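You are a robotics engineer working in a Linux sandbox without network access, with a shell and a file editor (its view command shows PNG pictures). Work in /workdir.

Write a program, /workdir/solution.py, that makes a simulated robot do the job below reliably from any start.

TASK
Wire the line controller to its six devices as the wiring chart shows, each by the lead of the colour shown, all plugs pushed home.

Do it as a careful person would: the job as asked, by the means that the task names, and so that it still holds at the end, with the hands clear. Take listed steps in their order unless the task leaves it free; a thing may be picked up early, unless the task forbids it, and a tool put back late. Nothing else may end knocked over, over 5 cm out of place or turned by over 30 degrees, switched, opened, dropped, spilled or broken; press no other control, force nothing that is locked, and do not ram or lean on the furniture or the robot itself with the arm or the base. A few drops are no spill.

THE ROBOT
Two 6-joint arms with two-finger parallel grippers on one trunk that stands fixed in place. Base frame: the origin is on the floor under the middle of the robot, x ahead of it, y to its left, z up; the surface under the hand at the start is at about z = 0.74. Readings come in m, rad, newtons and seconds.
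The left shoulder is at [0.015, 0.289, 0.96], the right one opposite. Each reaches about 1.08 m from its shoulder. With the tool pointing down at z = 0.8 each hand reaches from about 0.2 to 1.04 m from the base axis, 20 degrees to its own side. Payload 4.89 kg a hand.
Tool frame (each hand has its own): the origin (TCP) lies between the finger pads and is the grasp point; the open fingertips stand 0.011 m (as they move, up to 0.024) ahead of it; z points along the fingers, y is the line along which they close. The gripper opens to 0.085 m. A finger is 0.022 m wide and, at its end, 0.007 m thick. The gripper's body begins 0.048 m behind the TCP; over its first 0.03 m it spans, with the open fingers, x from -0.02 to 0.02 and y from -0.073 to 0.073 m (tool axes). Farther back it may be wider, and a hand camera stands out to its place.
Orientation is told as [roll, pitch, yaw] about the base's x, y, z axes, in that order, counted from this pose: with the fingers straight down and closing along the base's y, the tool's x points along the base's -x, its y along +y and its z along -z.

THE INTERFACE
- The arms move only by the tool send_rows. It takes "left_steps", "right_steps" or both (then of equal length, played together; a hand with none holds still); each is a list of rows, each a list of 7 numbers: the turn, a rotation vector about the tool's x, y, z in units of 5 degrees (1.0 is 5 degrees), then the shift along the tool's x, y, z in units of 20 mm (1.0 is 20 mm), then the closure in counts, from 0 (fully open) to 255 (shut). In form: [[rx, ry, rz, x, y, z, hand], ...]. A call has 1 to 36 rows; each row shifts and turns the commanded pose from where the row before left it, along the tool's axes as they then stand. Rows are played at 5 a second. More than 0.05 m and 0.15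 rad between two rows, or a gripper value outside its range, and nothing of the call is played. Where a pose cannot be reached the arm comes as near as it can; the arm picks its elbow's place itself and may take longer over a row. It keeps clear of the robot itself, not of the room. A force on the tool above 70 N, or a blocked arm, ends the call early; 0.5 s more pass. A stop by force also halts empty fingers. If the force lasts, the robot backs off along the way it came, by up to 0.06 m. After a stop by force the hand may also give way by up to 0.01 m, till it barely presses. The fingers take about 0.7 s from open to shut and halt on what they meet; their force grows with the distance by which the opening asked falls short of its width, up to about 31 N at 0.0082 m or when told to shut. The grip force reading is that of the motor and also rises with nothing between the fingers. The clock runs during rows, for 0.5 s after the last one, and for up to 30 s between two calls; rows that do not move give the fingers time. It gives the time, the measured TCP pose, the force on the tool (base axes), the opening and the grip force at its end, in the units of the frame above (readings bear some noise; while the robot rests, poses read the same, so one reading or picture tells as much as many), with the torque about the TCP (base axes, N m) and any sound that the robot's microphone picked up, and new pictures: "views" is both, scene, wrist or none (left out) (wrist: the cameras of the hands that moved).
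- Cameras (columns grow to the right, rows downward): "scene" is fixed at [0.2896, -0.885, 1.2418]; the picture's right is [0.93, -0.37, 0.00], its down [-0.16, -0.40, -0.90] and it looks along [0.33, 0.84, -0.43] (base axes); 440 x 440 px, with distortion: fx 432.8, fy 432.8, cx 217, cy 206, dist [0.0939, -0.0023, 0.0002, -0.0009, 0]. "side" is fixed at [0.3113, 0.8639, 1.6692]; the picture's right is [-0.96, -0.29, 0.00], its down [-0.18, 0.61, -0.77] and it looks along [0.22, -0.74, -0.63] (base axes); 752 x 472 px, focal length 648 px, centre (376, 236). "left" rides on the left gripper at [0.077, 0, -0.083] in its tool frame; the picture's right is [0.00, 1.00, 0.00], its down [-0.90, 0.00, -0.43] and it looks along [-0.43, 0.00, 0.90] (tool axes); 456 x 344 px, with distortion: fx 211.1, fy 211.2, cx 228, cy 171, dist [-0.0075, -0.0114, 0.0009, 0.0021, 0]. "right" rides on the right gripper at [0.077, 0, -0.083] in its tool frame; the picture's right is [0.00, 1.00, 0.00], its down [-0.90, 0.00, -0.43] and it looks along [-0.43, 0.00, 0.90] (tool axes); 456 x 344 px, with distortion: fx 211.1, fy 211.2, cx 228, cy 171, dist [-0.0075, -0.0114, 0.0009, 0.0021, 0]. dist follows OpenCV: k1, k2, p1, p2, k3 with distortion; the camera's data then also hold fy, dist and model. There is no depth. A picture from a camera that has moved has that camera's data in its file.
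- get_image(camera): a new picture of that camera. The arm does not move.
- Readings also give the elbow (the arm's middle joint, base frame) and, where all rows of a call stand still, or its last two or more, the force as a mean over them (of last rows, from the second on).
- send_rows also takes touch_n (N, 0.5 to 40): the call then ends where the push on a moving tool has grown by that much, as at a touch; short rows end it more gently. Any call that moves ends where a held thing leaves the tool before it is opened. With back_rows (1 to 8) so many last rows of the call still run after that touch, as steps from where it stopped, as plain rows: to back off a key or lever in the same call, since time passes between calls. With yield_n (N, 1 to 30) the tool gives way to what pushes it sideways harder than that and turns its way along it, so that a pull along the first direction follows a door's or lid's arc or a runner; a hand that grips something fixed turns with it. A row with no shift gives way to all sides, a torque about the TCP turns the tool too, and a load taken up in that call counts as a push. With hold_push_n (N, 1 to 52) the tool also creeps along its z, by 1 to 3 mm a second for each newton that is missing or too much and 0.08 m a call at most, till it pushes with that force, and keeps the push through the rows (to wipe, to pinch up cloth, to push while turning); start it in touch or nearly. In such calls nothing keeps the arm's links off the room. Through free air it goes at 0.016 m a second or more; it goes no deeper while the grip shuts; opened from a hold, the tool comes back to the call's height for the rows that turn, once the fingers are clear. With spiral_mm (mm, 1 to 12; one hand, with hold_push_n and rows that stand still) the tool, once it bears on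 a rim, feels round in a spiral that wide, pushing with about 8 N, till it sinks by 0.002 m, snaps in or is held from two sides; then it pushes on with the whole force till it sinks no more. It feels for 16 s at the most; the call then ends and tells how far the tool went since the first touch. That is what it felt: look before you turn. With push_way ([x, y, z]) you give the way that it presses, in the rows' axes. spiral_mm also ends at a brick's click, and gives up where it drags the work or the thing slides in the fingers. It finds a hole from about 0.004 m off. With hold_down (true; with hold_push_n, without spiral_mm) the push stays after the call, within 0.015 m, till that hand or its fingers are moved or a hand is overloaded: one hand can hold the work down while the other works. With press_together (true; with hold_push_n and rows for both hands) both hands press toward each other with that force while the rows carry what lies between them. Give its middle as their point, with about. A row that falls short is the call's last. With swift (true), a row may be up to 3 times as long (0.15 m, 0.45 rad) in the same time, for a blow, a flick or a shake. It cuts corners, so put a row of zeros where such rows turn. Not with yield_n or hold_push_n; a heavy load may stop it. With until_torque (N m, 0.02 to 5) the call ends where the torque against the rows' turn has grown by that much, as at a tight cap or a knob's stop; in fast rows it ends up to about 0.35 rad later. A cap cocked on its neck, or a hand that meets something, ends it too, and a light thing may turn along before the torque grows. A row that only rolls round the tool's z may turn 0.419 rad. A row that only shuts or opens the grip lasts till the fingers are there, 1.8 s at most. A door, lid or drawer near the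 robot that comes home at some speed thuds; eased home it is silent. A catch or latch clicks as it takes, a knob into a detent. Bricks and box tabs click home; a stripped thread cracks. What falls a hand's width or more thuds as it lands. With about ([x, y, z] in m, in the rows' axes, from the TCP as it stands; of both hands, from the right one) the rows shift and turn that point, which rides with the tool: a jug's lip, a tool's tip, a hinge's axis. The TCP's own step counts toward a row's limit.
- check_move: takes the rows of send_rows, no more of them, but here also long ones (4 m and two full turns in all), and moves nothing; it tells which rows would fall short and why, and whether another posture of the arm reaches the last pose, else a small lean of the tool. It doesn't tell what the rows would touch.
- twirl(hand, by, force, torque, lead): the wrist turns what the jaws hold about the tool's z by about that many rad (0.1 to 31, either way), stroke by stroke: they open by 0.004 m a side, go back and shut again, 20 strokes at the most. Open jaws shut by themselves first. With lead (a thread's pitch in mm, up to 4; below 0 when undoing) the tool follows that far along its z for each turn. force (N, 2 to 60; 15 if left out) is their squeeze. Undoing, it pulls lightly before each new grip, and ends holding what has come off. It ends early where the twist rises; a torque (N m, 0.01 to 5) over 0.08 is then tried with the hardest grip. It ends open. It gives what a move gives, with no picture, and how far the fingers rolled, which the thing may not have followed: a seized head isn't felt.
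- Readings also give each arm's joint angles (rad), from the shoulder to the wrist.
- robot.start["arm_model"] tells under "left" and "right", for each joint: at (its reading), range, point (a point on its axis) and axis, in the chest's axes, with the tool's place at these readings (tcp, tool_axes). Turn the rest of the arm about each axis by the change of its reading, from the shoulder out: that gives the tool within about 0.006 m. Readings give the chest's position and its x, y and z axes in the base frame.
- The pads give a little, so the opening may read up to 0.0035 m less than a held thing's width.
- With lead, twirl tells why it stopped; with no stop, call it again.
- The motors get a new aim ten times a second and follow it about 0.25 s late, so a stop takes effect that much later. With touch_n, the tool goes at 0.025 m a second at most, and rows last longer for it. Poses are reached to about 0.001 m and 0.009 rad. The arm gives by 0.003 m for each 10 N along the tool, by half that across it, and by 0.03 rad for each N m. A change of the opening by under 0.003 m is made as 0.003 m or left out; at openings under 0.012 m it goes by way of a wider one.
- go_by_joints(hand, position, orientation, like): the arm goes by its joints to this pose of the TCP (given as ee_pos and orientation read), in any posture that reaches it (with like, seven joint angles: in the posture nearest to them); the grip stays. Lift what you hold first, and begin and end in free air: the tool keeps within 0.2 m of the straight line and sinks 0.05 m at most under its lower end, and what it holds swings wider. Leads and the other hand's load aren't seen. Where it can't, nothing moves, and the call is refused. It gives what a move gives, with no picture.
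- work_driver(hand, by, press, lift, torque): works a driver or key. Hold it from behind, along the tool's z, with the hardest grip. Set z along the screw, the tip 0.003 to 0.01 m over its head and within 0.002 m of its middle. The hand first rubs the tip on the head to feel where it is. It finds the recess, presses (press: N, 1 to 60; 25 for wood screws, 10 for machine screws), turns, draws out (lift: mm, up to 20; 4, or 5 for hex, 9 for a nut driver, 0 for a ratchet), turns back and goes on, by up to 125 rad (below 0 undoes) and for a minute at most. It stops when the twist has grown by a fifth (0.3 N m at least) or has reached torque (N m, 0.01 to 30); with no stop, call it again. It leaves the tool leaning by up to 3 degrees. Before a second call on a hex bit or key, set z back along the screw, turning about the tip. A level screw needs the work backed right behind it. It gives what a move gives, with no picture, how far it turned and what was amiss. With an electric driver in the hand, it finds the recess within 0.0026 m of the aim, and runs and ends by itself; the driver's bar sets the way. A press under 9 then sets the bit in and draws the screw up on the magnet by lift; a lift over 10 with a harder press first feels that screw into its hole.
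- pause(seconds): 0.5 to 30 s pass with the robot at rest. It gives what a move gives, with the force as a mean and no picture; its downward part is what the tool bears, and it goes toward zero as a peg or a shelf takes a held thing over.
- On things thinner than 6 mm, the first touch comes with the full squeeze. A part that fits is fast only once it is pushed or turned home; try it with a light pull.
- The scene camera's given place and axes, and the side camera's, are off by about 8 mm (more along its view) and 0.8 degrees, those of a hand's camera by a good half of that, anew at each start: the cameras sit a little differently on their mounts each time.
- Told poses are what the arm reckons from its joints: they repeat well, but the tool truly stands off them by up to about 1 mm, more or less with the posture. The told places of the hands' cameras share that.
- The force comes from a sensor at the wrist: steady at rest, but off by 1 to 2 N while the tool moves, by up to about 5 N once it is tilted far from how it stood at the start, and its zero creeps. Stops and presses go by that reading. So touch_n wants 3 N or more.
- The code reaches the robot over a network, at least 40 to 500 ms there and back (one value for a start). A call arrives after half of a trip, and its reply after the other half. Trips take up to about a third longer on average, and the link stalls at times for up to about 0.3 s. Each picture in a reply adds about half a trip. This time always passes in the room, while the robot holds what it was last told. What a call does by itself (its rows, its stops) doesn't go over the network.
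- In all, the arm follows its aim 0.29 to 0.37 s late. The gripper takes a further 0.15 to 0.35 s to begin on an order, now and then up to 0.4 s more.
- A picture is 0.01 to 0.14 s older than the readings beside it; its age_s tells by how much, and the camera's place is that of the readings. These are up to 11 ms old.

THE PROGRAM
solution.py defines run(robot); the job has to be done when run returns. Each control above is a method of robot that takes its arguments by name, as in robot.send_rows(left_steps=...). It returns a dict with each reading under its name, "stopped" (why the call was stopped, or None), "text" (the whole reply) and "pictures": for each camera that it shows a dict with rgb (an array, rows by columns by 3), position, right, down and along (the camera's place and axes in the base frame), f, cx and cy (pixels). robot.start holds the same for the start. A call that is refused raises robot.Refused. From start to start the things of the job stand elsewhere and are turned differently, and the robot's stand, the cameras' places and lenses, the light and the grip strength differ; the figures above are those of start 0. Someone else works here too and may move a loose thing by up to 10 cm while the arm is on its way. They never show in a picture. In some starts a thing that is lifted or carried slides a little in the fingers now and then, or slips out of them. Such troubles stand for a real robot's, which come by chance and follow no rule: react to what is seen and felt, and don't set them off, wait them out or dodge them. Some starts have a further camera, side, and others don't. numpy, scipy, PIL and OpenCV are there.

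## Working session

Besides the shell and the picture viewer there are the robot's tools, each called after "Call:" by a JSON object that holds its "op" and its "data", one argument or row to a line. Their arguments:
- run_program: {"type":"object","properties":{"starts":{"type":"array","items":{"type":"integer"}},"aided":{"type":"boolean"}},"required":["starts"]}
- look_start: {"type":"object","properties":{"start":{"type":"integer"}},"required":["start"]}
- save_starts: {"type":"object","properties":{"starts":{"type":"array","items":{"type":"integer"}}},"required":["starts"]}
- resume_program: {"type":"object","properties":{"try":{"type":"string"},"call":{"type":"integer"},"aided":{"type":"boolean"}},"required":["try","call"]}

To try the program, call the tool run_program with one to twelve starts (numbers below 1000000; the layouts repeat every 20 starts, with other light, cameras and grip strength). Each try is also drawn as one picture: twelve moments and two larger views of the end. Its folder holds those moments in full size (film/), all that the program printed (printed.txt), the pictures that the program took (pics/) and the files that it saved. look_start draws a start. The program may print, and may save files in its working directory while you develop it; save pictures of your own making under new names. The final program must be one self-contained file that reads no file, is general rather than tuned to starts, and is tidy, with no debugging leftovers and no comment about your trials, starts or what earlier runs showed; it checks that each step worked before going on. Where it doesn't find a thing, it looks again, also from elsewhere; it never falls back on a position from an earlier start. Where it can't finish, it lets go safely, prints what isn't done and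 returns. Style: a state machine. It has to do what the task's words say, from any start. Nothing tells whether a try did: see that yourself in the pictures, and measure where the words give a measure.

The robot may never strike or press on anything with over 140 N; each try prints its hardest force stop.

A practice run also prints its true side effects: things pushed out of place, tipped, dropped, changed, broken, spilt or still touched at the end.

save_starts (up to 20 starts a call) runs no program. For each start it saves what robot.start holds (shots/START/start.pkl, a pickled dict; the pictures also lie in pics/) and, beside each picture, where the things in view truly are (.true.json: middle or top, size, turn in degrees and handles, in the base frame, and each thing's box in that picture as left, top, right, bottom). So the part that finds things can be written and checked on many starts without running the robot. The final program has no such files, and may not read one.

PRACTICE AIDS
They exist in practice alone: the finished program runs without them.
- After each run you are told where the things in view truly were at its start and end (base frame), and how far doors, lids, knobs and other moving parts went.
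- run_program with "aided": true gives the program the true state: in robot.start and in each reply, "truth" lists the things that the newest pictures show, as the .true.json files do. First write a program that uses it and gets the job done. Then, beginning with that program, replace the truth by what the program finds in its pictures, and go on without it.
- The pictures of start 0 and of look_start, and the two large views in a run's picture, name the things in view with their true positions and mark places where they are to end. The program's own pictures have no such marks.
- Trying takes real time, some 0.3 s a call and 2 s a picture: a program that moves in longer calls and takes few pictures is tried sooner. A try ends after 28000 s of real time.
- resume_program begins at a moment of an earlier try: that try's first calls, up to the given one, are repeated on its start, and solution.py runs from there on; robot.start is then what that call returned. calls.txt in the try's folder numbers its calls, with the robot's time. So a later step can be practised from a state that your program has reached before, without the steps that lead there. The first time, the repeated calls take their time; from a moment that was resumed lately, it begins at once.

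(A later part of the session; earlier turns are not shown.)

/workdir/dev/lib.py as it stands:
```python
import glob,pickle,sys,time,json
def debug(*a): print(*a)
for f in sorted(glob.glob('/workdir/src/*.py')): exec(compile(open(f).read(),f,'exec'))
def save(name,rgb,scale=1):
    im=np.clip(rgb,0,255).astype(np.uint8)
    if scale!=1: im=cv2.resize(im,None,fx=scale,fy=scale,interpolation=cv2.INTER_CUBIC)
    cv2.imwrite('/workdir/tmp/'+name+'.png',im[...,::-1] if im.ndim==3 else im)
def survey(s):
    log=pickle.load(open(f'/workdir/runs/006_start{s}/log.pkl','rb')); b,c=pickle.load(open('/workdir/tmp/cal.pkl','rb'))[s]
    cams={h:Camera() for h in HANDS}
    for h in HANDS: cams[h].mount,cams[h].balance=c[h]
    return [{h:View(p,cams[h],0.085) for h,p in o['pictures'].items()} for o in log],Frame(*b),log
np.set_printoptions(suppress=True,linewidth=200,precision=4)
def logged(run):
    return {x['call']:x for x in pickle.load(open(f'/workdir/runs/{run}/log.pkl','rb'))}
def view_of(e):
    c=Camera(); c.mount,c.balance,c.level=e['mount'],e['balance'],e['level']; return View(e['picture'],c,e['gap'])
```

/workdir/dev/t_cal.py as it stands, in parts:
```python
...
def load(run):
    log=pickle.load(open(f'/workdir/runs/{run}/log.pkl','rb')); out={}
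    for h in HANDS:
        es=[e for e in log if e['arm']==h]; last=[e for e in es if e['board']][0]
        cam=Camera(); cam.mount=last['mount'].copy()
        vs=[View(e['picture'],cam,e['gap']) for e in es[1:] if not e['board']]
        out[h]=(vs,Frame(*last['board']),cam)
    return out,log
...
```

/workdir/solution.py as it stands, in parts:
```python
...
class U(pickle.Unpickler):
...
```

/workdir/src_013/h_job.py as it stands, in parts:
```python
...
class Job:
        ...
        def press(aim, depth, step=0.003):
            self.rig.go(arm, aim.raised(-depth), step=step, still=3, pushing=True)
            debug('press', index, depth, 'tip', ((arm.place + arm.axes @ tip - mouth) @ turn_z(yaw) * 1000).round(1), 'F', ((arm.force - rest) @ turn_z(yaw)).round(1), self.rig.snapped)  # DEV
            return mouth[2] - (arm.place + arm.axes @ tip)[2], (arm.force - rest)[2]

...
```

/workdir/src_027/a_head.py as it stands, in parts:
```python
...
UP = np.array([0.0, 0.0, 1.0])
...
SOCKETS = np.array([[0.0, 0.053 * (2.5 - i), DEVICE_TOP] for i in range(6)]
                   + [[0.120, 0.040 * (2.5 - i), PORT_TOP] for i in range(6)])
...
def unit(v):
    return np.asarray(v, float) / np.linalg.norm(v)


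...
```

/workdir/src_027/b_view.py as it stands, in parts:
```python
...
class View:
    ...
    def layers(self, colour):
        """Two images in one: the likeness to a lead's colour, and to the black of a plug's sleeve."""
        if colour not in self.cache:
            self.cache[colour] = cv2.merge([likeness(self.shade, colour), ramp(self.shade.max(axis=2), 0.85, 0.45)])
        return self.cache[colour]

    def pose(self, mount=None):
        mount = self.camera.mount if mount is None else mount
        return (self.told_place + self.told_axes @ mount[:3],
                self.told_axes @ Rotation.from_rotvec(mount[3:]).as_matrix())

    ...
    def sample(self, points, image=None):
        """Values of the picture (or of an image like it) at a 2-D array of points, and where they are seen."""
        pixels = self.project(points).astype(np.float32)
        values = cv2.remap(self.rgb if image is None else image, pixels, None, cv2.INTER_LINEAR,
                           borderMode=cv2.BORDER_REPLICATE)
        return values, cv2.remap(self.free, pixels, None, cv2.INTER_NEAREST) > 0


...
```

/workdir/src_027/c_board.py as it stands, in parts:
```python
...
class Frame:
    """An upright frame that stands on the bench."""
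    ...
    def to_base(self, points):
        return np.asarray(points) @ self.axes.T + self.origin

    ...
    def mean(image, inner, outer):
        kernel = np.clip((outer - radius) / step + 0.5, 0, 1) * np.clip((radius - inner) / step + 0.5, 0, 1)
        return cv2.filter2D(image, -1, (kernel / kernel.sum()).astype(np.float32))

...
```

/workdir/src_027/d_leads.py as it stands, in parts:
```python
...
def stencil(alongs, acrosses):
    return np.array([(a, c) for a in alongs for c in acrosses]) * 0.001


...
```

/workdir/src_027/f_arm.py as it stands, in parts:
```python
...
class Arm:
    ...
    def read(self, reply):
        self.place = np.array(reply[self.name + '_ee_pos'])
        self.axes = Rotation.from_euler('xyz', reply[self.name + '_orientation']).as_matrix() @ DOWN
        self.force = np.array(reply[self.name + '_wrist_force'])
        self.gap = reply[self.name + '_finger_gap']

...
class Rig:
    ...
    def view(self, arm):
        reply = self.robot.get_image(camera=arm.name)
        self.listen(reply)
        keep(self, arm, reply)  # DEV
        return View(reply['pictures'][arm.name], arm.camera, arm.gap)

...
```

```bash
cd /workdir && sed -n '341,425p' runs/027_start213/log.txt | cut -c1-220; tail -20 runs/027_start213/log.txt | cut -c1-200; cat dev/zoom.py dev/pic.py; ls runs/027_start213 runs/027_start213/film
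```

```text
[473] == line_up blue left call 218
   #219 474.7 l [ 0.6022 -0.1469  0.8538] y-34 t-45 e[-0.7 -0.3 -0.2] F[-1.  -0.4 -0.3] g0.0115  
[475] view 220
[475] slide -0.0012 108.0 28.0
[475] protrusion 15.4
[475] == sweep blue left call 220
   #221 476.7 l [ 0.603  -0.1464  0.8216] y-34 t-45 e[0.1 0.2 0. ] F[-0.6 -0.2 -0.1] g0.0115  
   #222 480.1 l [ 0.6031 -0.1463  0.8132] y-34 t-45 e[0.2 0.3 4.6] F[ 1.  -1.1  0.1] g0.0115 stopped in row 13 (left hand): the force on the tool changed 
[480] floor True -0.9
   #223 485.6 l [ 0.6135 -0.1537  0.8164] y-34 t-45 e[-0.1  0.2 -0.2] F[-0.1  0.3 -0.5] g0.0115  
[486] view 224
[486] == push_in blue left call 224
[486] try [0. 0. 0.]
   #225 488.6 l [ 0.6141 -0.1543  0.8111] y-34 t-45 e[ 0.6 -0.3  2. ] F[-0.2  0.1  4.3] g0.0115  
[489] press 4 0.0055 tip [ 0.6  0.1 -3.5] F [ 0.  -0.2  4.8] False
   #226 490.2 l [ 0.614  -0.1541  0.8095] y-34 t-45 e[ 0.5 -0.1  3.9] F[-0.1  0.8  5.9] g0.0115  
   #227 494.1 l [ 0.6136 -0.1537  0.8036] y-34 t-45 e[0.1 0.3 5. ] F[-0.5  1.3 10. ] g0.0115  ['heard: snap']
[494] press 4 0.016 tip [ -0.1   0.3 -11. ] F [-0.9  0.6 10.5] True
[494] == press_home blue left call 227
   #228 495.3 l [ 0.614  -0.1538  0.8038] y-34 t-45 e[ 0.4 -0.1  0.2] F[ 1.5 -0.6  0.9] g0.0115  
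   #229 497.4 l [ 0.614  -0.1538  0.8039] y-34 t-45 e[0.  0.  0.1] F[-0.1 -0.7 -0.2] g0.0209  
   #230 498.6 l [ 0.6139 -0.1538  0.8057] y-34 t-45 e[-0.1  0.  -0.2] F[-0.2  0.3 -0.3] g0.0209  
   #231 500.7 l [ 0.6139 -0.1538  0.8058] y-34 t-45 e[0.  0.  0.1] F[-0.2  0.4 -0.2] g0.0115  
   #232 504.7 l [ 0.6137 -0.1536  0.8052] y-34 t-45 e[-0.2  0.2  6.4] F[-2.5  1.7 10.1] g0.0115  
[505] home [ -0.1   0.5 -11.4] [-2.7 -0.1 10.4] sank 0.5 0.0115
   #233 505.8 l [ 0.614  -0.1537  0.8054] y-34 t-45 e[ 0.3 -0.1  0.2] F[ 1.3 -0.3 -0.1] g0.0115  
[506] == leave_plug blue left call 233
   #234 508.1 l [ 0.6139 -0.1537  0.8052] y-34 t-45 e[-0.1  0.  -0.2] F[ 0.3 -0.1 -0.7] g0.0266  
   #235 510.7 l [ 0.5731 -0.1261  0.9844] y-34 t-45 e[ 0.1 -0.3 -0.3] F[-0.2 -1.2 -0.3] g0.0266  
[511] == next_plug blue left call 235
[511] == find_plug blue left call 235
   #236 515.0 l [0.3603 0.5997 1.0796] y0 t0 e[ 0.3 -0.3 -0.4] F[-0.8 -0.4  0.1] g0.0266  
   #237 518.4 r [ 0.4323 -0.2784  0.8901] y30 t11 e[-0.7  0.2  0.7] F[ 0.  -0.5  0.6] g0.0853  
[518] view 238
[518] option [('Plug', 0.8, -0.97), ('Plug', 0.0, -0.47)]
[518] == take_plug blue right call 238
   #239 521.5 r [ 0.4393 -0.4539  0.8733] y10 t45 e[ 0.5  0.3 -0.5] F[ 0.3 -2.9  1.7] g0.0209  
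[522] view 240
   #241 524.3 r [ 0.4123 -0.3067  0.8234] y10 t45 e[-0.4 -0.2 -0.4] F[ 0.4 -3.7  1.7] g0.0209  
[524] view 242
[524] second look [0.2 0.9] -1.4 0.94 p 20 2
   #243 526.2 r [ 0.3854 -0.3105  0.784 ] y9 t45 e[0.2 0.3 0.5] F[ 0.3 -3.4  2.1] g0.0209  
   #244 529.5 r [ 0.3859 -0.3106  0.7648] y9 t45 e[0.7 0.2 5.3] F[ 0.4 -3.1  2.5] g0.0209 stopped in row 12 (right hand): the force on the tool change 
[530] touch at -0.7
   #245 531.1 r [ 0.3855 -0.3105  0.7735] y9 t45 e[-0.4  0.1 -0.3] F[ 0.3 -3.   1.3] g0.0209  
   #246 533.2 r [ 0.3854 -0.3105  0.7734] y9 t45 e[-0.1  0.  -0.1] F[ 0.3 -3.6  1. ] g0.0119  
   #247 535.7 r [ 0.3885 -0.3109  0.765 ] y9 t45 e[ 2.6 -0.3  9.2] F[ 4.2 -6.4 29. ] g0.0115  
[536] note flat 0.2 [ 4.2 -6.4 29. ]
   #248 537.3 r [ 0.3855 -0.3103  0.7657] y9 t45 e[-0.4  0.3  0.2] F[ 0.5 -4.   1.8] g0.0115  
[537] held [-0.0022 -0.      0.0256] [0.7071 0.     0.7071] 0.0115
   #249 538.8 r [ 0.386  -0.3105  0.7958] y9 t45 e[ 0.5 -0.2  0.1] F[ 0.4 -3.4  1.3] g0.0115  
[539] view 250
[539] == carry_to_port blue right call 250
   #251 545.5 r [ 0.7496 -0.0803  0.9566] y90 t-45 e[-0.5  0.7  0.5] F[-0.6 -1.4 -3.2] g0.0115  
[546] == line_up blue right call 251
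   #252 547.2 r [ 0.7503 -0.0967  0.8689] y90 t-45 e[ 0.2 -0.  -0.3] F[-0.4 -0.9 -3. ] g0.0115  
[547] view 253
[547] slide -0.0026 78.0 27.0
[547] protrusion 14.5
[547] == sweep blue right call 253
   #254 549.3 r [ 0.7498 -0.097   0.8359] y90 t-45 e[-0.3 -0.3  0.5] F[-0.6 -1.3 -3.5] g0.0115  
   #255 552.5 r [ 0.7499 -0.0974  0.8272] y90 t-45 e[-0.2 -0.7  4.8] F[-0.1 -0.4 -2.3] g0.0115 stopped in row 12 (right hand): the force on the tool change 
[552] floor True -0.7
   #256 558.1 r [ 0.7498 -0.0833  0.8303] y90 t-45 e[-0.3  0.4 -0.1] F[-0.3 -1.6 -4. ] g0.0115  
[558] view 257
[558] == push_in blue right call 257
[558] try [0. 0. 0.]
   #258 561.1 r [ 0.7502 -0.0842  0.827 ] y90 t-45 e[ 0.2 -0.5  4.1] F[-2.5 -1.9  5.1] g0.0115  
[561] press 8 0.0055 tip [-0.5 -0.2 -1.4] F [-0.3  2.2  9.1] False
   #259 562.4 r [ 0.7503 -0.0842  0.8306] y90 t-45 e[ 0.3 -0.5  0.2] F[-0.6 -0.8 -4. ] g0.0115  
[562] try [-2.8  0.   0. ]
   #260 565.2 r [ 0.7507 -0.0867  0.8272] y90 t-45 e[ 0.7 -0.2  4.3] F[-2.5 -1.2  5.3] g0.0115  
[565] press 8 0.0055 tip [-3.  -0.7 -1.2] F [0.4 2.2 9.3] False
   #261 566.5 r [ 0.75   -0.0857  0.8302] y90 t-45 e[-0.   0.8 -0.2] F[-0.1 -1.3 -3.5] g0.0115  
[566] try [2.8 0.  0. ]
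   #262 569.5 r [ 0.7498 -0.0812  0.8253] y90 t-45 e[-0.2 -0.3  2.4] F[-5.2 -1.1  2.1] g0.0115  
[570] press 8 0.0055 tip [ 2.5  0.2 -3.1] F [0.5 4.9 6.1] False
   #263 571.2 r [ 0.7496 -0.0836  0.823 ] y90 t-45 e[-0.4  0.9  3.6] F[-2.8  2.2  3.5] g0.0119  
   #264 575.1 r [ 0.7497 -0.0837  0.8173] y90 t-45 e[-0.3  0.   4.9] F[-4.6  0.1  6.5] g0.0119  ['heard: snap']
[575] press 8 0.016 tip [  0.    0.3 -11.1] F [ 1.7  4.3 10.5] True
[575] == press_home blue right call 264
   #265 576.3 r [ 0.7496 -0.0835  0.8174] y90 t-45 e[-0.1  0.2  0.1] F[-1.3  1.5 -4.6] g0.0119  
   #266 578.4 r [ 0.7501 -0.0843  0.8184] y90 t-45 e[ 0.5 -0.8  1. ] F[-0.6 -0.5 -3.9] g0.0209  
   #267 579.5 r [ 0.7501 -0.0842  0.8206] y90 t-45 e[ 0.   0.1 -0.3] F[-0.3 -1.  -4. ] g0.0209  
   #268 581.7 r [ 0.75   -0.0841  0.8206] y90 t-45 e[-0.1  0.1  0. ] F[-0.9 -0.9 -3.5] g0.0119  
[1005] press 11 0.016 tip [ -0.3   0.7 -11.2] F [ 1.   3.6 12.7] True
[1005] == press_home orange right call 456
   #457 1006.2 r [ 0.7495 -0.2031  0.8174] y90 t-45 e[-0.1  0.2  0.1] F[-0.2 -1.2 -2.4] g0.0119  
   #458 1008.3 r [ 0.7495 -0.2031  0.8174] y90 t-45 e[0. 0. 0.] F[ 0.  -1.7 -3.2] g0.0205  
   #459 1009.5 r [ 0.7494 -0.2032  0.8192] y90 t-45 e[-0.1 -0.1 -0.5] F[ 0.1 -1.7 -4. ] g0.0205  
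   #460 1011.8 r [ 0.7493 -0.2032  0.8192] y90 t-45 e[-0.1  0.   0. ] F[-0.8 -1.6 -3.8] g0.0119  
   #461 1015.8 r [ 0.7492 -0.2036  0.8181] y90 t-45 e[-0.1 -0.4  5.9] F[-4.2 -2.   9.6] g0.0119  
[1016] home [ -0.6   1.1 -12.8] [-0.3  4.3 13.6] sank 1.1 0.0119
   #462 1016.9 r [ 0.7491 -0.2033  0.8183] y90 t-45 e[-0.1  0.3  0.2] F[-0.4 -1.3 -3. ] g0.0119  
[1017] == leave_plug orange right call 462
   #463 1019.0 r [ 0.749  -0.2033  0.8183] y90 t-45 e[-0.1  0.   0. ] F[-0.5 -1.  -3.9] g0.0263  
   #464 1021.6 r [ 0.7488 -0.2538  0.9981] y90 t-45 e[-0.3 -1.   0.3] F[-0.3 -1.1 -4.2] g0.0263  
[1022] == next_plug orange right call 464
[1022] == inspect orange right call 464
   #465 1025.6 r [ 0.6174 -0.0839  0.9553] y0 t-34 e[ 0.5  0.4 -0.1] F[ 0.8  0.6 -0.8] g0.0853  
[1026] view 466
[1026] note unseen {}
[1026] == next_plug orange right call 466
[1026] == finish orange right call 466
   #467 1029.8 r [ 0.3597 -0.5991  1.0799] y0 t0 e[-0.3  0.9 -0.1] F[ 0.4 -0.3 -0.2] g0.0853  
"zoom.py RUN socket call,call.. [half px] -> tmp/m.png, crops round a socket"
exec(open('/workdir/dev/lib.py').read())
log=logged(sys.argv[1]); k=int(sys.argv[2]); h=int(sys.argv[4]) if len(sys.argv)>4 else 55; ims=[]
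for c in map(int,sys.argv[3].split(',')):
    e=log[c]; v=view_of(e); p=v.project(Frame(*e['board']).to_base(SOCKETS[k])); x,y=p.round().astype(int)
    im=np.pad((255*(np.clip(v.rgb,0,255)/255)**.7).astype(np.uint8),((h,h),(h,h),(0,0)))[y:y+2*h,x:x+2*h]
    im=cv2.resize(im,(400,400),interpolation=cv2.INTER_CUBIC); cv2.circle(im,tuple(((p-[x,y]+h+.5)*200/h).astype(int)),2,(0,255,0),-1)
    cv2.putText(im,str(c),(4,16),0,.55,(255,0,255),2); ims.append(im)
while len(ims)%4: ims.append(ims[0]*0)
save('m',np.vstack([np.hstack(ims[i:i+4]) for i in range(0,len(ims),4)]))
"pic.py cols scale RUN:call[,call..] ... -> tmp/m.png (call numbers as in log.txt; suffix f = flip, c = crop to the hand)"
import sys,re,glob,cv2,numpy as np
cols,sc=int(sys.argv[1]),float(sys.argv[2]); ims=[]
for a in sys.argv[3:]:
    run,calls=a.split(':')
    nums=[int(l.split()[0]) for l in open(f'/workdir/runs/{run}/calls.txt') if 'get_image' in l]
    files=sorted((f for f in glob.glob(f'/workdir/runs/{run}/pics/*.png') if '/000_' not in f),key=lambda f:int(f.split('/')[-1].split('_')[0]))
    files=files[len(files)-len(nums):] if len(files)>len(nums) else files; nums=nums[len(nums)-len(files):]
    for c in calls.split(','):
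        n=int(re.match(r'\d+',c)[0]); im=cv2.imread(files[nums.index(n)])
        if 'side' in files[nums.index(n)]: im=im[40:440,130:660]
        if 'c' in c: im=cv2.resize(im[150:322,114:342],None,fx=2,fy=2,interpolation=cv2.INTER_CUBIC)
        if 'f' in c: im=im[::-1,::-1].copy()
        im=cv2.resize(im,(int(456*sc),int(344*sc)),interpolation=cv2.INTER_CUBIC)
        cv2.putText(im,f'{run[-2:]}#{n}',(4,16),0,.55,(255,0,255),2); ims.append(im)
while len(ims)%cols: ims.append(ims[0]*0)
cv2.imwrite('/workdir/tmp/m.png',np.vstack([np.hstack(ims[i:i+cols]) for i in range(0,len(ims),cols)]))
runs/027_start213:
calls.txt
film
film.png
log.pkl
log.txt
pics
printed.txt
solution.py
states.pkl

runs/027_start213/film:
00_0s.png
01_45s.png
02_83s.png
03_112s.png
04_163s.png
05_234s.png
06_334s.png
07_461s.png
08_639s.png
09_751s.png
10_878s.png
11_1030s.png
```

View /workdir/runs/027_start213/film.png

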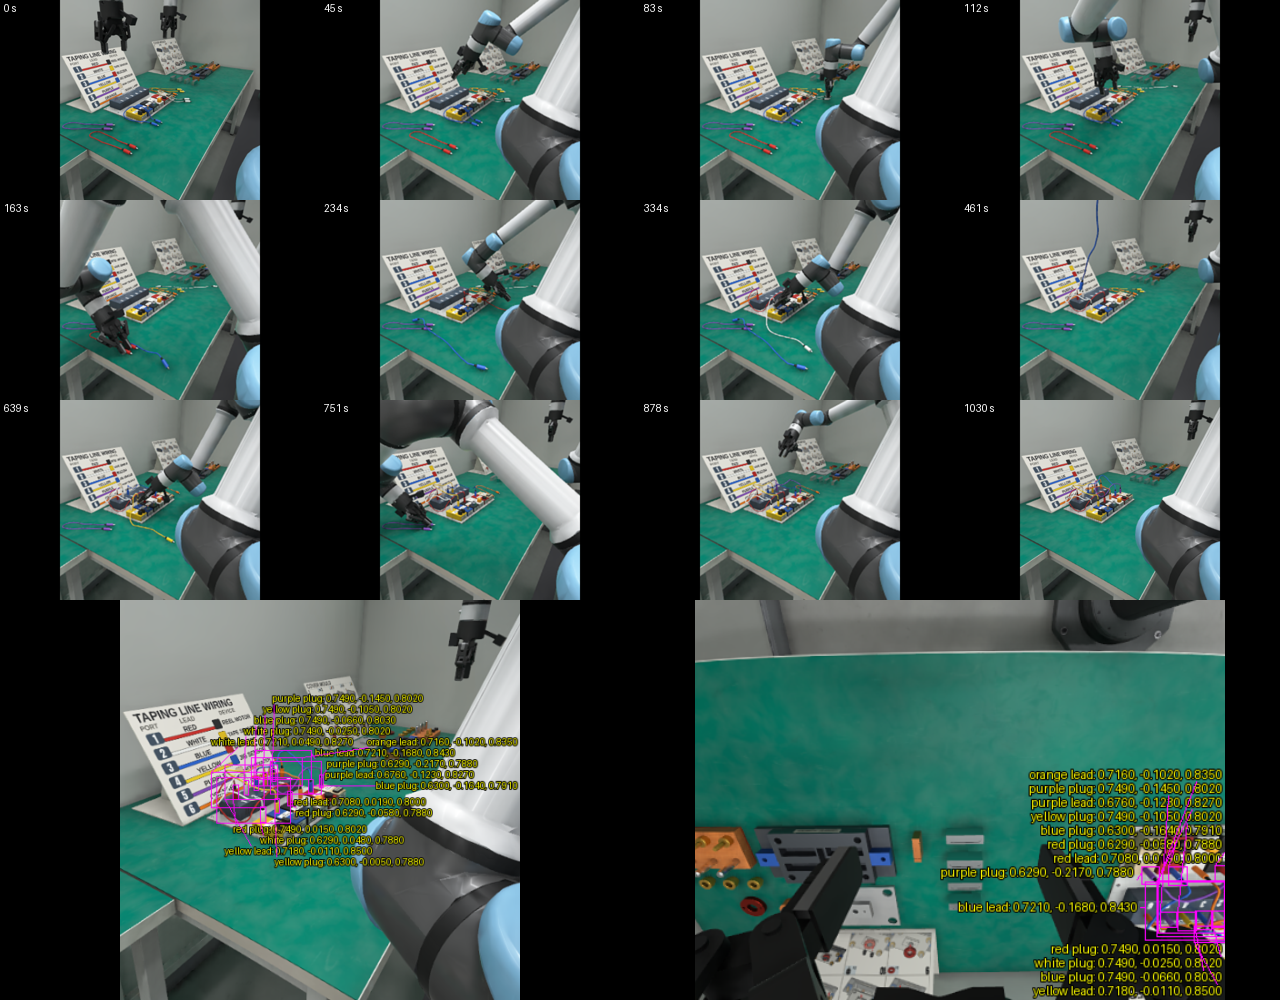

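```bash
cd /workdir && grep -n "view" runs/027_start213/log.txt | sed -n '/view 220/,$p' | awk '{print $NF}' | tr '\n' ' '; python dev/zoom.py 027_start213 4 220,224,238,253,257,466 45
```

```text
220 224 238 240 242 250 253 257 274 276 278 284 289 293 306 308 310 316 319 323 337 339 341 347 352 356 370 372 374 382 385 389 402 404 406 412 417 421 434 436 438 446 449 453 466 Traceback (most recent call last):
  File "/workdir/dev/zoom.py", line 7, in <module>
    im=cv2.resize(im,(400,400),interpolation=cv2.INTER_CUBIC); cv2.circle(im,tuple(((p-[x,y]+h+.5)*200/h).astype(int)),2,(0,255,0),-1)
cv2.error: OpenCV(4.12.0) /io/opencv/modules/imgproc/src/resize.cpp:4208: error: (-215:Assertion failed) !ssize.empty() in function 'resize'
```

View /workdir/tmp/m.png

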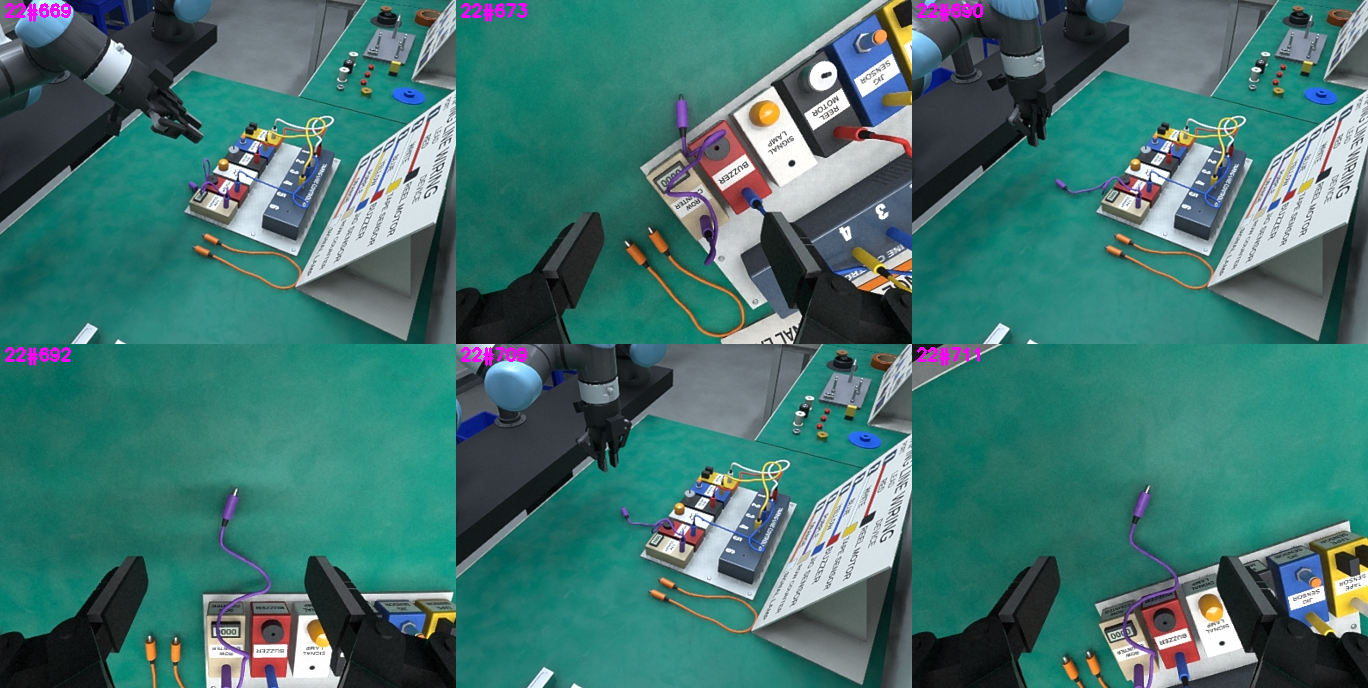

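```bash
cd /workdir && python dev/pic.py 3 1.0 027_start213:220,224,253,257,289,319,352,385,417,449,453,466
```

```text
(no output)
```

View /workdir/tmp/m.png

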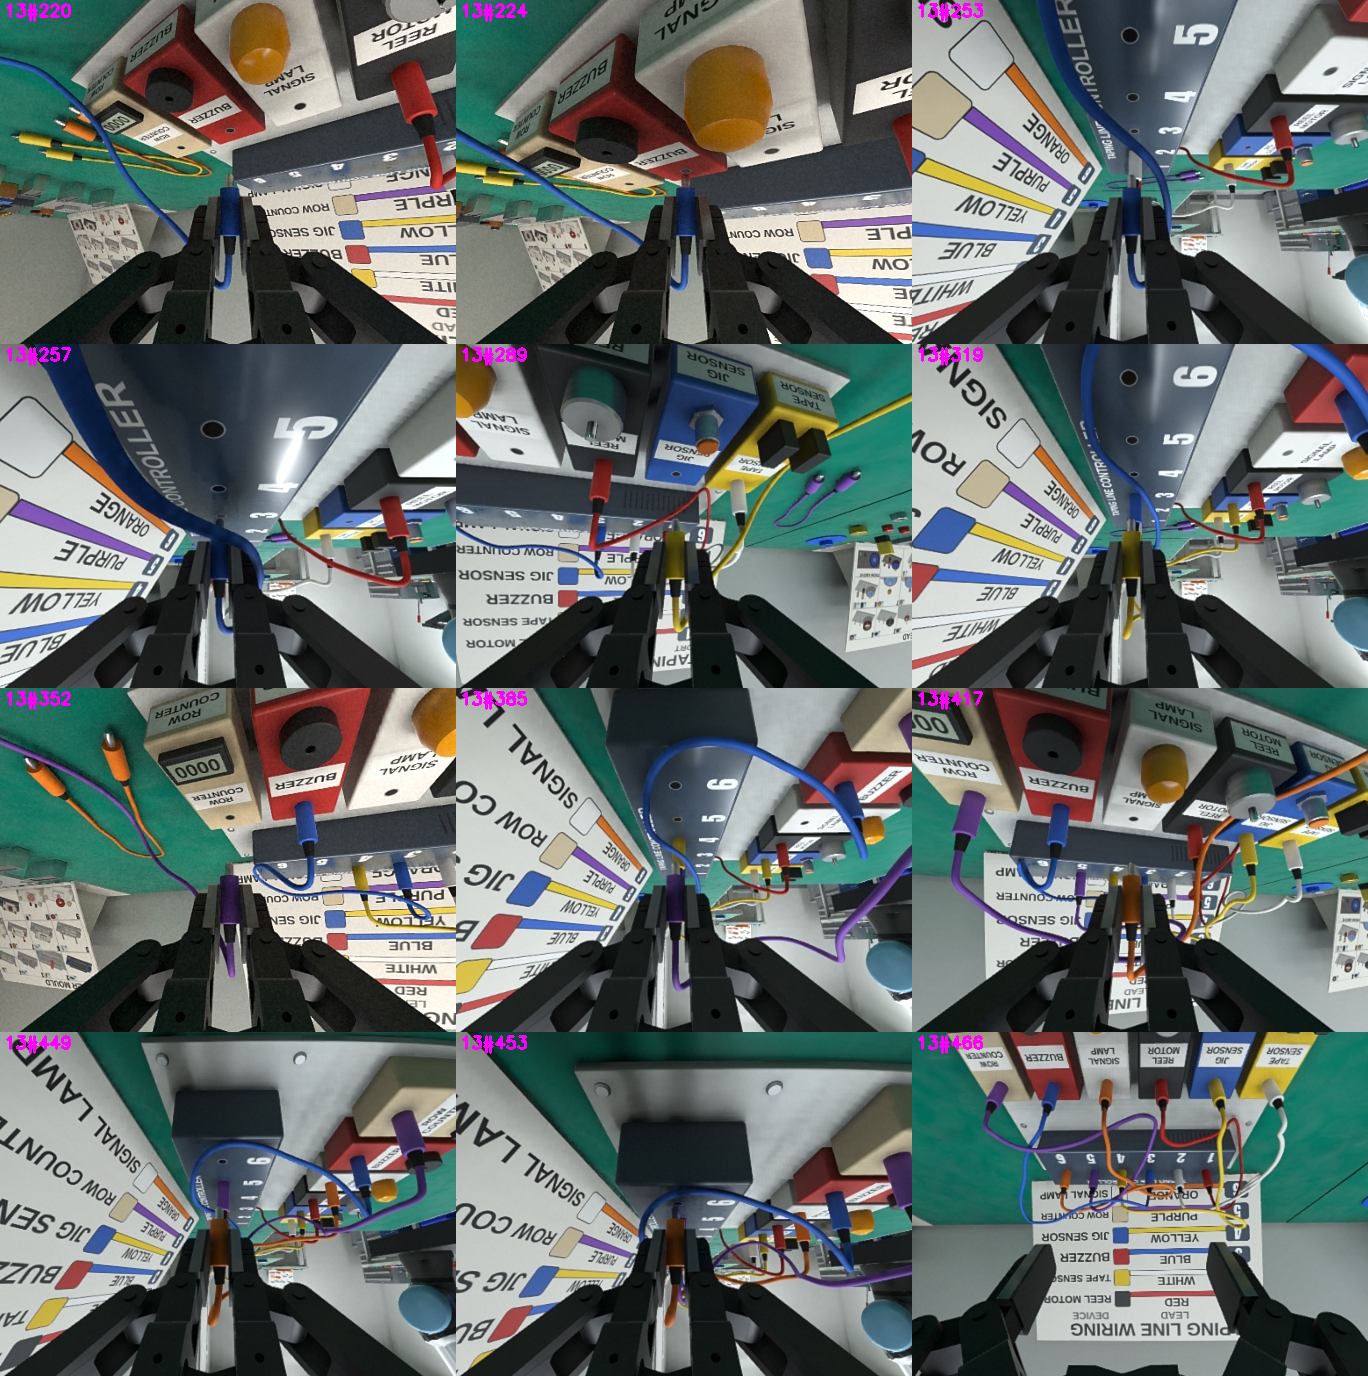

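```bash
cd /workdir && cat dev/lib.py; cat > dev/side_strip.py <<'E'
"side_strip.py RUN socket calls -> rectified upright crops round a socket (10 px/mm), lines at mouth, +1.0 (home body bottom?), +29"
exec(open('/workdir/dev/lib.py').read())
log=logged(sys.argv[1]); ims=[]
for spec in sys.argv[2:]:
  k,calls=spec.split(':'); k=int(k)
  for c in map(int,calls.split(',')):
    e=log[c]; v=view_of(e); mouth=Frame(*e['board']).to_base(SOCKETS[k])
    ray=mouth+0.015*UP-v.pose()[0]; across=unit(np.cross(UP,ray)); front=-unit(ray*[1,1,0])
    u,z=np.meshgrid(np.arange(-12,12,.14),np.arange(46,-8,-.14))
    P=mouth+0.006*front+u[...,None]*1e-3*across+z[...,None]*1e-3*UP
    im=(255*(np.clip(v.sample(P)[0],0,255)/255)**.7).astype(np.uint8).copy()
    for h in (0,28,30,32): y=int((46-h)/.14); cv2.line(im,(0,y),(30,y),(0,255,0),1)
    cv2.putText(im,f'{k}#{c}',(4,16),0,.5,(255,0,255),2); ims.append(im)
while len(ims)%8: ims.append(ims[0]*0)
save('m',np.vstack([np.hstack(ims[i:i+8]) for i in range(0,len(ims),8)]))
E
python dev/side_strip.py 027_start213 4:352,356,385,417,421,449,453,466 2:220,224,289,319,417,253 5:417,466
```

```text
import glob,pickle,sys,time,json
def debug(*a): print(*a)
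for f in sorted(glob.glob('/workdir/src/*.py')): exec(compile(open(f).read(),f,'exec'))
def save(name,rgb,scale=1):
    im=np.clip(rgb,0,255).astype(np.uint8)
    if scale!=1: im=cv2.resize(im,None,fx=scale,fy=scale,interpolation=cv2.INTER_CUBIC)
    cv2.imwrite('/workdir/tmp/'+name+'.png',im[...,::-1] if im.ndim==3 else im)
def survey(s):
    log=pickle.load(open(f'/workdir/runs/006_start{s}/log.pkl','rb')); b,c=pickle.load(open('/workdir/tmp/cal.pkl','rb'))[s]
    cams={h:Camera() for h in HANDS}
    for h in HANDS: cams[h].mount,cams[h].balance=c[h]
    return [{h:View(p,cams[h],0.085) for h,p in o['pictures'].items()} for o in log],Frame(*b),log
np.set_printoptions(suppress=True,linewidth=200,precision=4)
def logged(run):
    return {x['call']:x for x in pickle.load(open(f'/workdir/runs/{run}/log.pkl','rb'))}
def view_of(e):
    c=Camera(); c.mount,c.balance,c.level=e['mount'],e['balance'],e['level']; return View(e['picture'],c,e['gap'])
```

View /workdir/tmp/m.png

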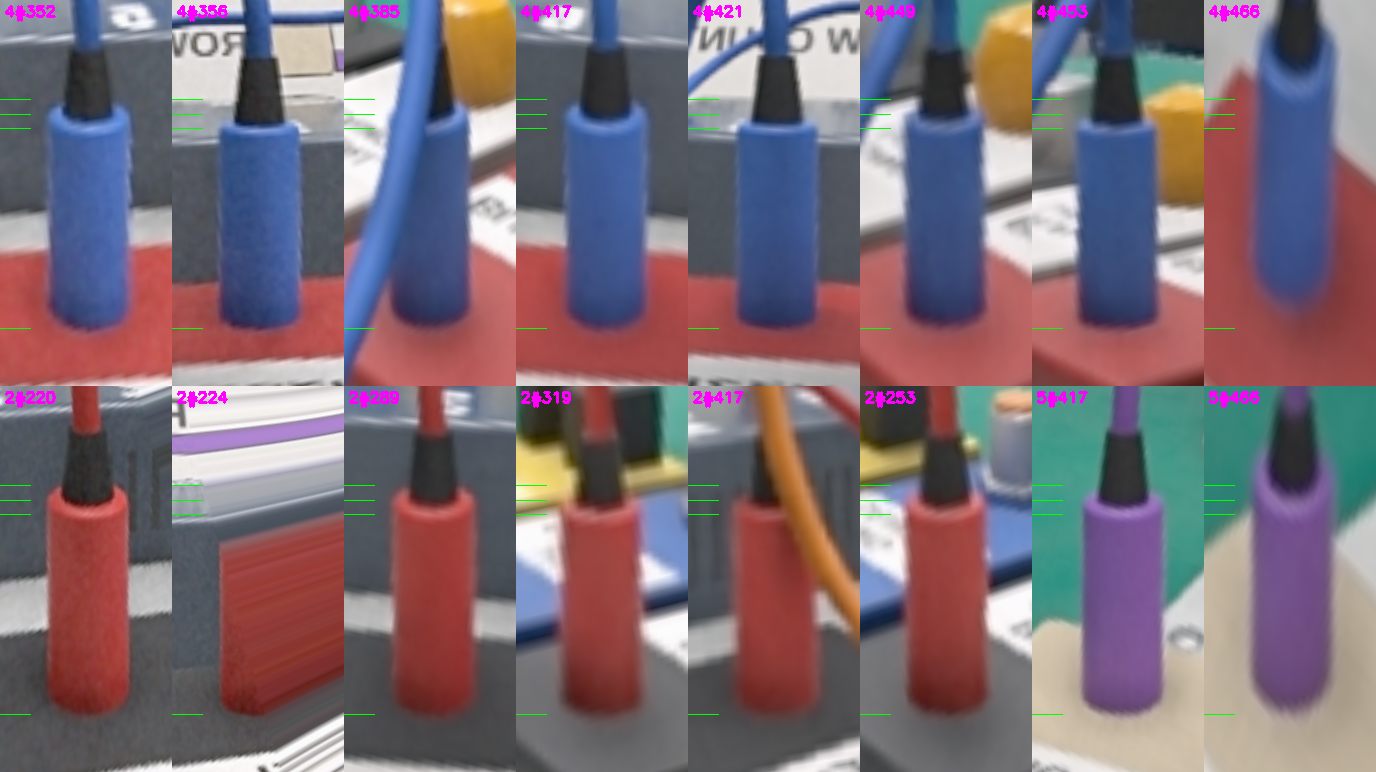

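```bash
cd /workdir
cat > dev/t_rise.py <<'E'
exec(open('/workdir/dev/lib.py').read())
import re
def rise_in_socket(view, mouth, colour, detail=False):
    rises = np.arange(-0.004, 0.0101, 0.0002)
    across = unit(np.cross(UP, mouth - view.pose()[0]))
    def share(layer, radius, ups, acrosses):
        spots = stencil(ups, acrosses)
        points = mouth + radius * np.cross(UP, across) + (rises[:, None, None] + spots[:, :1]) * UP + spots[:, 1:] * across
        values, seen = view.sample(points, view.layers(colour))
        return (values[..., layer] * seen).mean(axis=1)
    body = share(0, 0.005, range(8, 27, 3), (-3, 0, 3))
    lower = share(1, 0.0037, (28.5, 29.5, 30.5), (-1, 0, 1)) - share(1, 0.0037, (25.5, 26.5, 27.5), (-1, 0, 1))
    upper = share(1, 0.002, (36.5, 37.5, 38.5), (-0.5, 0.5)) - share(1, 0.002, (39.5, 40.5, 41.5), (-0.5, 0.5))
    best = (lower + upper).argmax()
    return rises[best], rises[lower.argmax()], rises[upper.argmax()], body[best], lower[best], upper[best]
COL={2:'red',6:'red',0:'white',7:'white',4:'blue',8:'blue',1:'yellow',9:'yellow',5:'purple',10:'purple',3:'orange',11:'orange'}
order=[2,6,0,7,4,8,1,9,5,10,3,11]
if __name__=='__main__':
  R=[]
  for run in sorted(glob.glob('/workdir/runs/027_*')):
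    txt=open(run+'/log.txt').read(); log=logged(run.split('/')[-1])
    left=[int(m) for m in re.findall(r'== leave_plug \w+ \w+ call (\d+)',txt)]
    if len(left)!=12: print(run,'skip'); continue
    for c,e in log.items():
        if e['board'] is None: continue
        v=None
        for k,since in zip(order,left):
            if c<=since: continue
            v=v or view_of(e); mouth=Frame(*e['board']).to_base(SOCKETS[k]); ray=v.pose()[0]-mouth-.033*UP
            d=np.linalg.norm(ray); el=np.degrees(np.arcsin(ray[2]/d))
            if d>0.33 or el>62 or not v.sample([[mouth+.03*UP]])[1].all(): continue
            R.append((int(run[-3:]),c,k,d,el,*rise_in_socket(v,mouth,COL[k])))
  R=np.array(R); np.save('/workdir/tmp/rise.npy',R)
E
python dev/t_rise.py && python - <<'E'
import numpy as np
np.set_printoptions(suppress=True,linewidth=200,precision=2)
R=np.load('/workdir/tmp/rise.npy'); s,c,k,d,el,r,lo,up,body,L,U=R.T
print(len(R))
good=(body>.6)&(L>.5)&(U>.35)
for a,b in ((-20,15),(15,30),(30,45),(45,62)):
  for d0,d1 in ((0,.15),(.15,.22),(.22,.33)):
    m=(el>a)&(el<=b)&(d>d0)&(d<=d1); g=m&good
    if g.sum(): print(a,b,d0,d1,m.sum(),g.sum(),'both',np.percentile(r[g]*1e3,[0,5,50,95,100]),'lo',np.percentile(lo[g]*1e3,[5,50,95]),'up',np.percentile(up[g]*1e3,[5,50,95]))
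for kk in range(12):
    m=(k==kk); g=m&good
    if g.sum(): print(kk,m.sum(),g.sum(),np.percentile(r[g]*1e3,[0,5,50,95,100]), np.percentile(body[m],[10,50]),np.percentile(L[m],[10,50]),np.percentile(U[m],[10,50]))
m=(s==213)&(k==4); print(R[m]*[1,1,1,1,1,1e3,1e3,1e3,1,1,1])
E
```

```text
1447
-20 15 0 0.15 48 27 both [-1.4  -0.34  0.    0.54  0.8 ] lo [-0.14  0.2   0.94] up [-1.4  -1.   -0.66]
-20 15 0.15 0.22 146 64 both [-1.4 -1.  -0.2  0.2  0.6] lo [0.  0.4 1. ] up [-1.6  -1.2  -0.63]
-20 15 0.22 0.33 506 117 both [-1.4  -0.84 -0.2   0.8   0.8 ] lo [-0.4  0.6  1.2] up [-1.8 -1.2 -0.4]
15 30 0 0.15 38 27 both [-0.6  -0.4   0.2   0.74  0.8 ] lo [0.06 0.4  1.  ] up [-1.34 -0.8  -0.26]
15 30 0.15 0.22 213 81 both [-1.  -0.6 -0.2  0.6  0.8] lo [-0.4  0.2  1. ] up [-1.6 -1.  -0.4]
15 30 0.22 0.33 102 21 both [-0.8 -0.8 -0.2  0.4  1.2] lo [-0.2  0.6  1.2] up [-1.6 -1.2  0. ]
30 45 0.15 0.22 13 9 both [-1.   -0.92  0.2   0.32  0.4 ] lo [-0.64  0.4   0.8 ] up [-2.12 -1.2  -0.2 ]
30 45 0.22 0.33 219 120 both [-1.  -0.6  0.4  1.4  2. ] lo [0. 1. 2.] up [-1.8 -0.6  0.6]
45 62 0 0.15 4 1 both [0.6 0.6 0.6 0.6 0.6] lo [0.8 0.8 0.8] up [0.4 0.4 0.4]
45 62 0.15 0.22 51 28 both [-1.   -0.66  0.6   2.12  2.4 ] lo [0.27 1.   2.6 ] up [-1.66  0.    1.2 ]
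45 62 0.22 0.33 107 62 both [-2.6  -0.6   0.4   1.79  5.4 ] lo [0.   1.   2.39] up [-1.97 -0.4   0.99]
0 197 81 [-2.6 -1.  -0.4  1.2  1.8] [0.25 0.73] [0.15 0.7 ] [0.   0.64]
1 151 69 [-1.6  -0.8  -0.2   0.72  1.2 ] [0.13 0.65] [0.39 0.71] [0.08 0.63]
2 297 156 [-1.4  -0.8   0.    0.85  2.4 ] [0.32 0.69] [0.54 0.85] [0.   0.61]
3 53 25 [-0.8  -0.52  0.2   1.76  2.4 ] [0.52 0.92] [0.01 0.72] [0.   0.64]
4 171 77 [-1.4  -0.64  0.    0.84  5.4 ] [0.05 0.64] [0.44 0.86] [0.   0.55]
5 96 59 [-0.6  -0.4   0.2   1.02  1.6 ] [0.29 0.86] [0.67 0.84] [0.   0.53]
6 110 22 [-0.6 -0.6  0.2  0.8  1.4] [0.   0.49] [0.   0.55] [0.   0.28]
7 103 9 [-1.2  -1.2  -0.4   0.44  0.6 ] [0.  0.3] [0.   0.61] [0.   0.13]
8 105 18 [-0.8  -0.63  0.    1.63  1.8 ] [0.   0.45] [0.   0.71] [0.   0.33]
9 77 8 [-0.8  -0.8  -0.1   0.33  0.4 ] [0.   0.43] [0.   0.54] [0.   0.42]
10 63 17 [-0.4  -0.24  0.4   1.52  2.  ] [0.15 0.59] [0.02 0.72] [0.  0.4]
11 24 16 [-0.4  -0.25  0.4   1.45  1.6 ] [0.61 0.91] [0.46 0.66] [0.39 0.51]
[[213.   352.     4.     0.15  20.37  -0.2    0.2   -1.2    0.88   0.89   0.7 ]
 [213.   356.     4.     0.13   5.83   0.     0.    -1.2    0.79   1.     0.56]
 [213.   385.     4.     0.18  21.23   0.2    0.2   -3.     0.11   0.44   0.06]
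 [213.   389.     4.     0.16   9.66   0.2    0.2    0.     0.7    0.99   0.57]
 [213.   402.     4.     0.24  48.87   1.     1.2    0.     0.62   0.85   0.43]
 [213.   417.     4.     0.15  20.04   0.2    0.4   -0.8    0.7    0.97   0.56]
 [213.   421.     4.     0.13   6.1    0.2    0.6   -1.2    0.95   0.96   0.64]
 [213.   449.     4.     0.21  18.42  -0.2    0.6   -1.4    0.98   0.73   0.69]
 [213.   453.     4.     0.19   8.17  -1.     0.2   -1.4    1.     0.58   0.87]
 [213.   466.     4.     0.23  49.34   5.4    5.6    5.2    0.74   0.8    0.61]]
```

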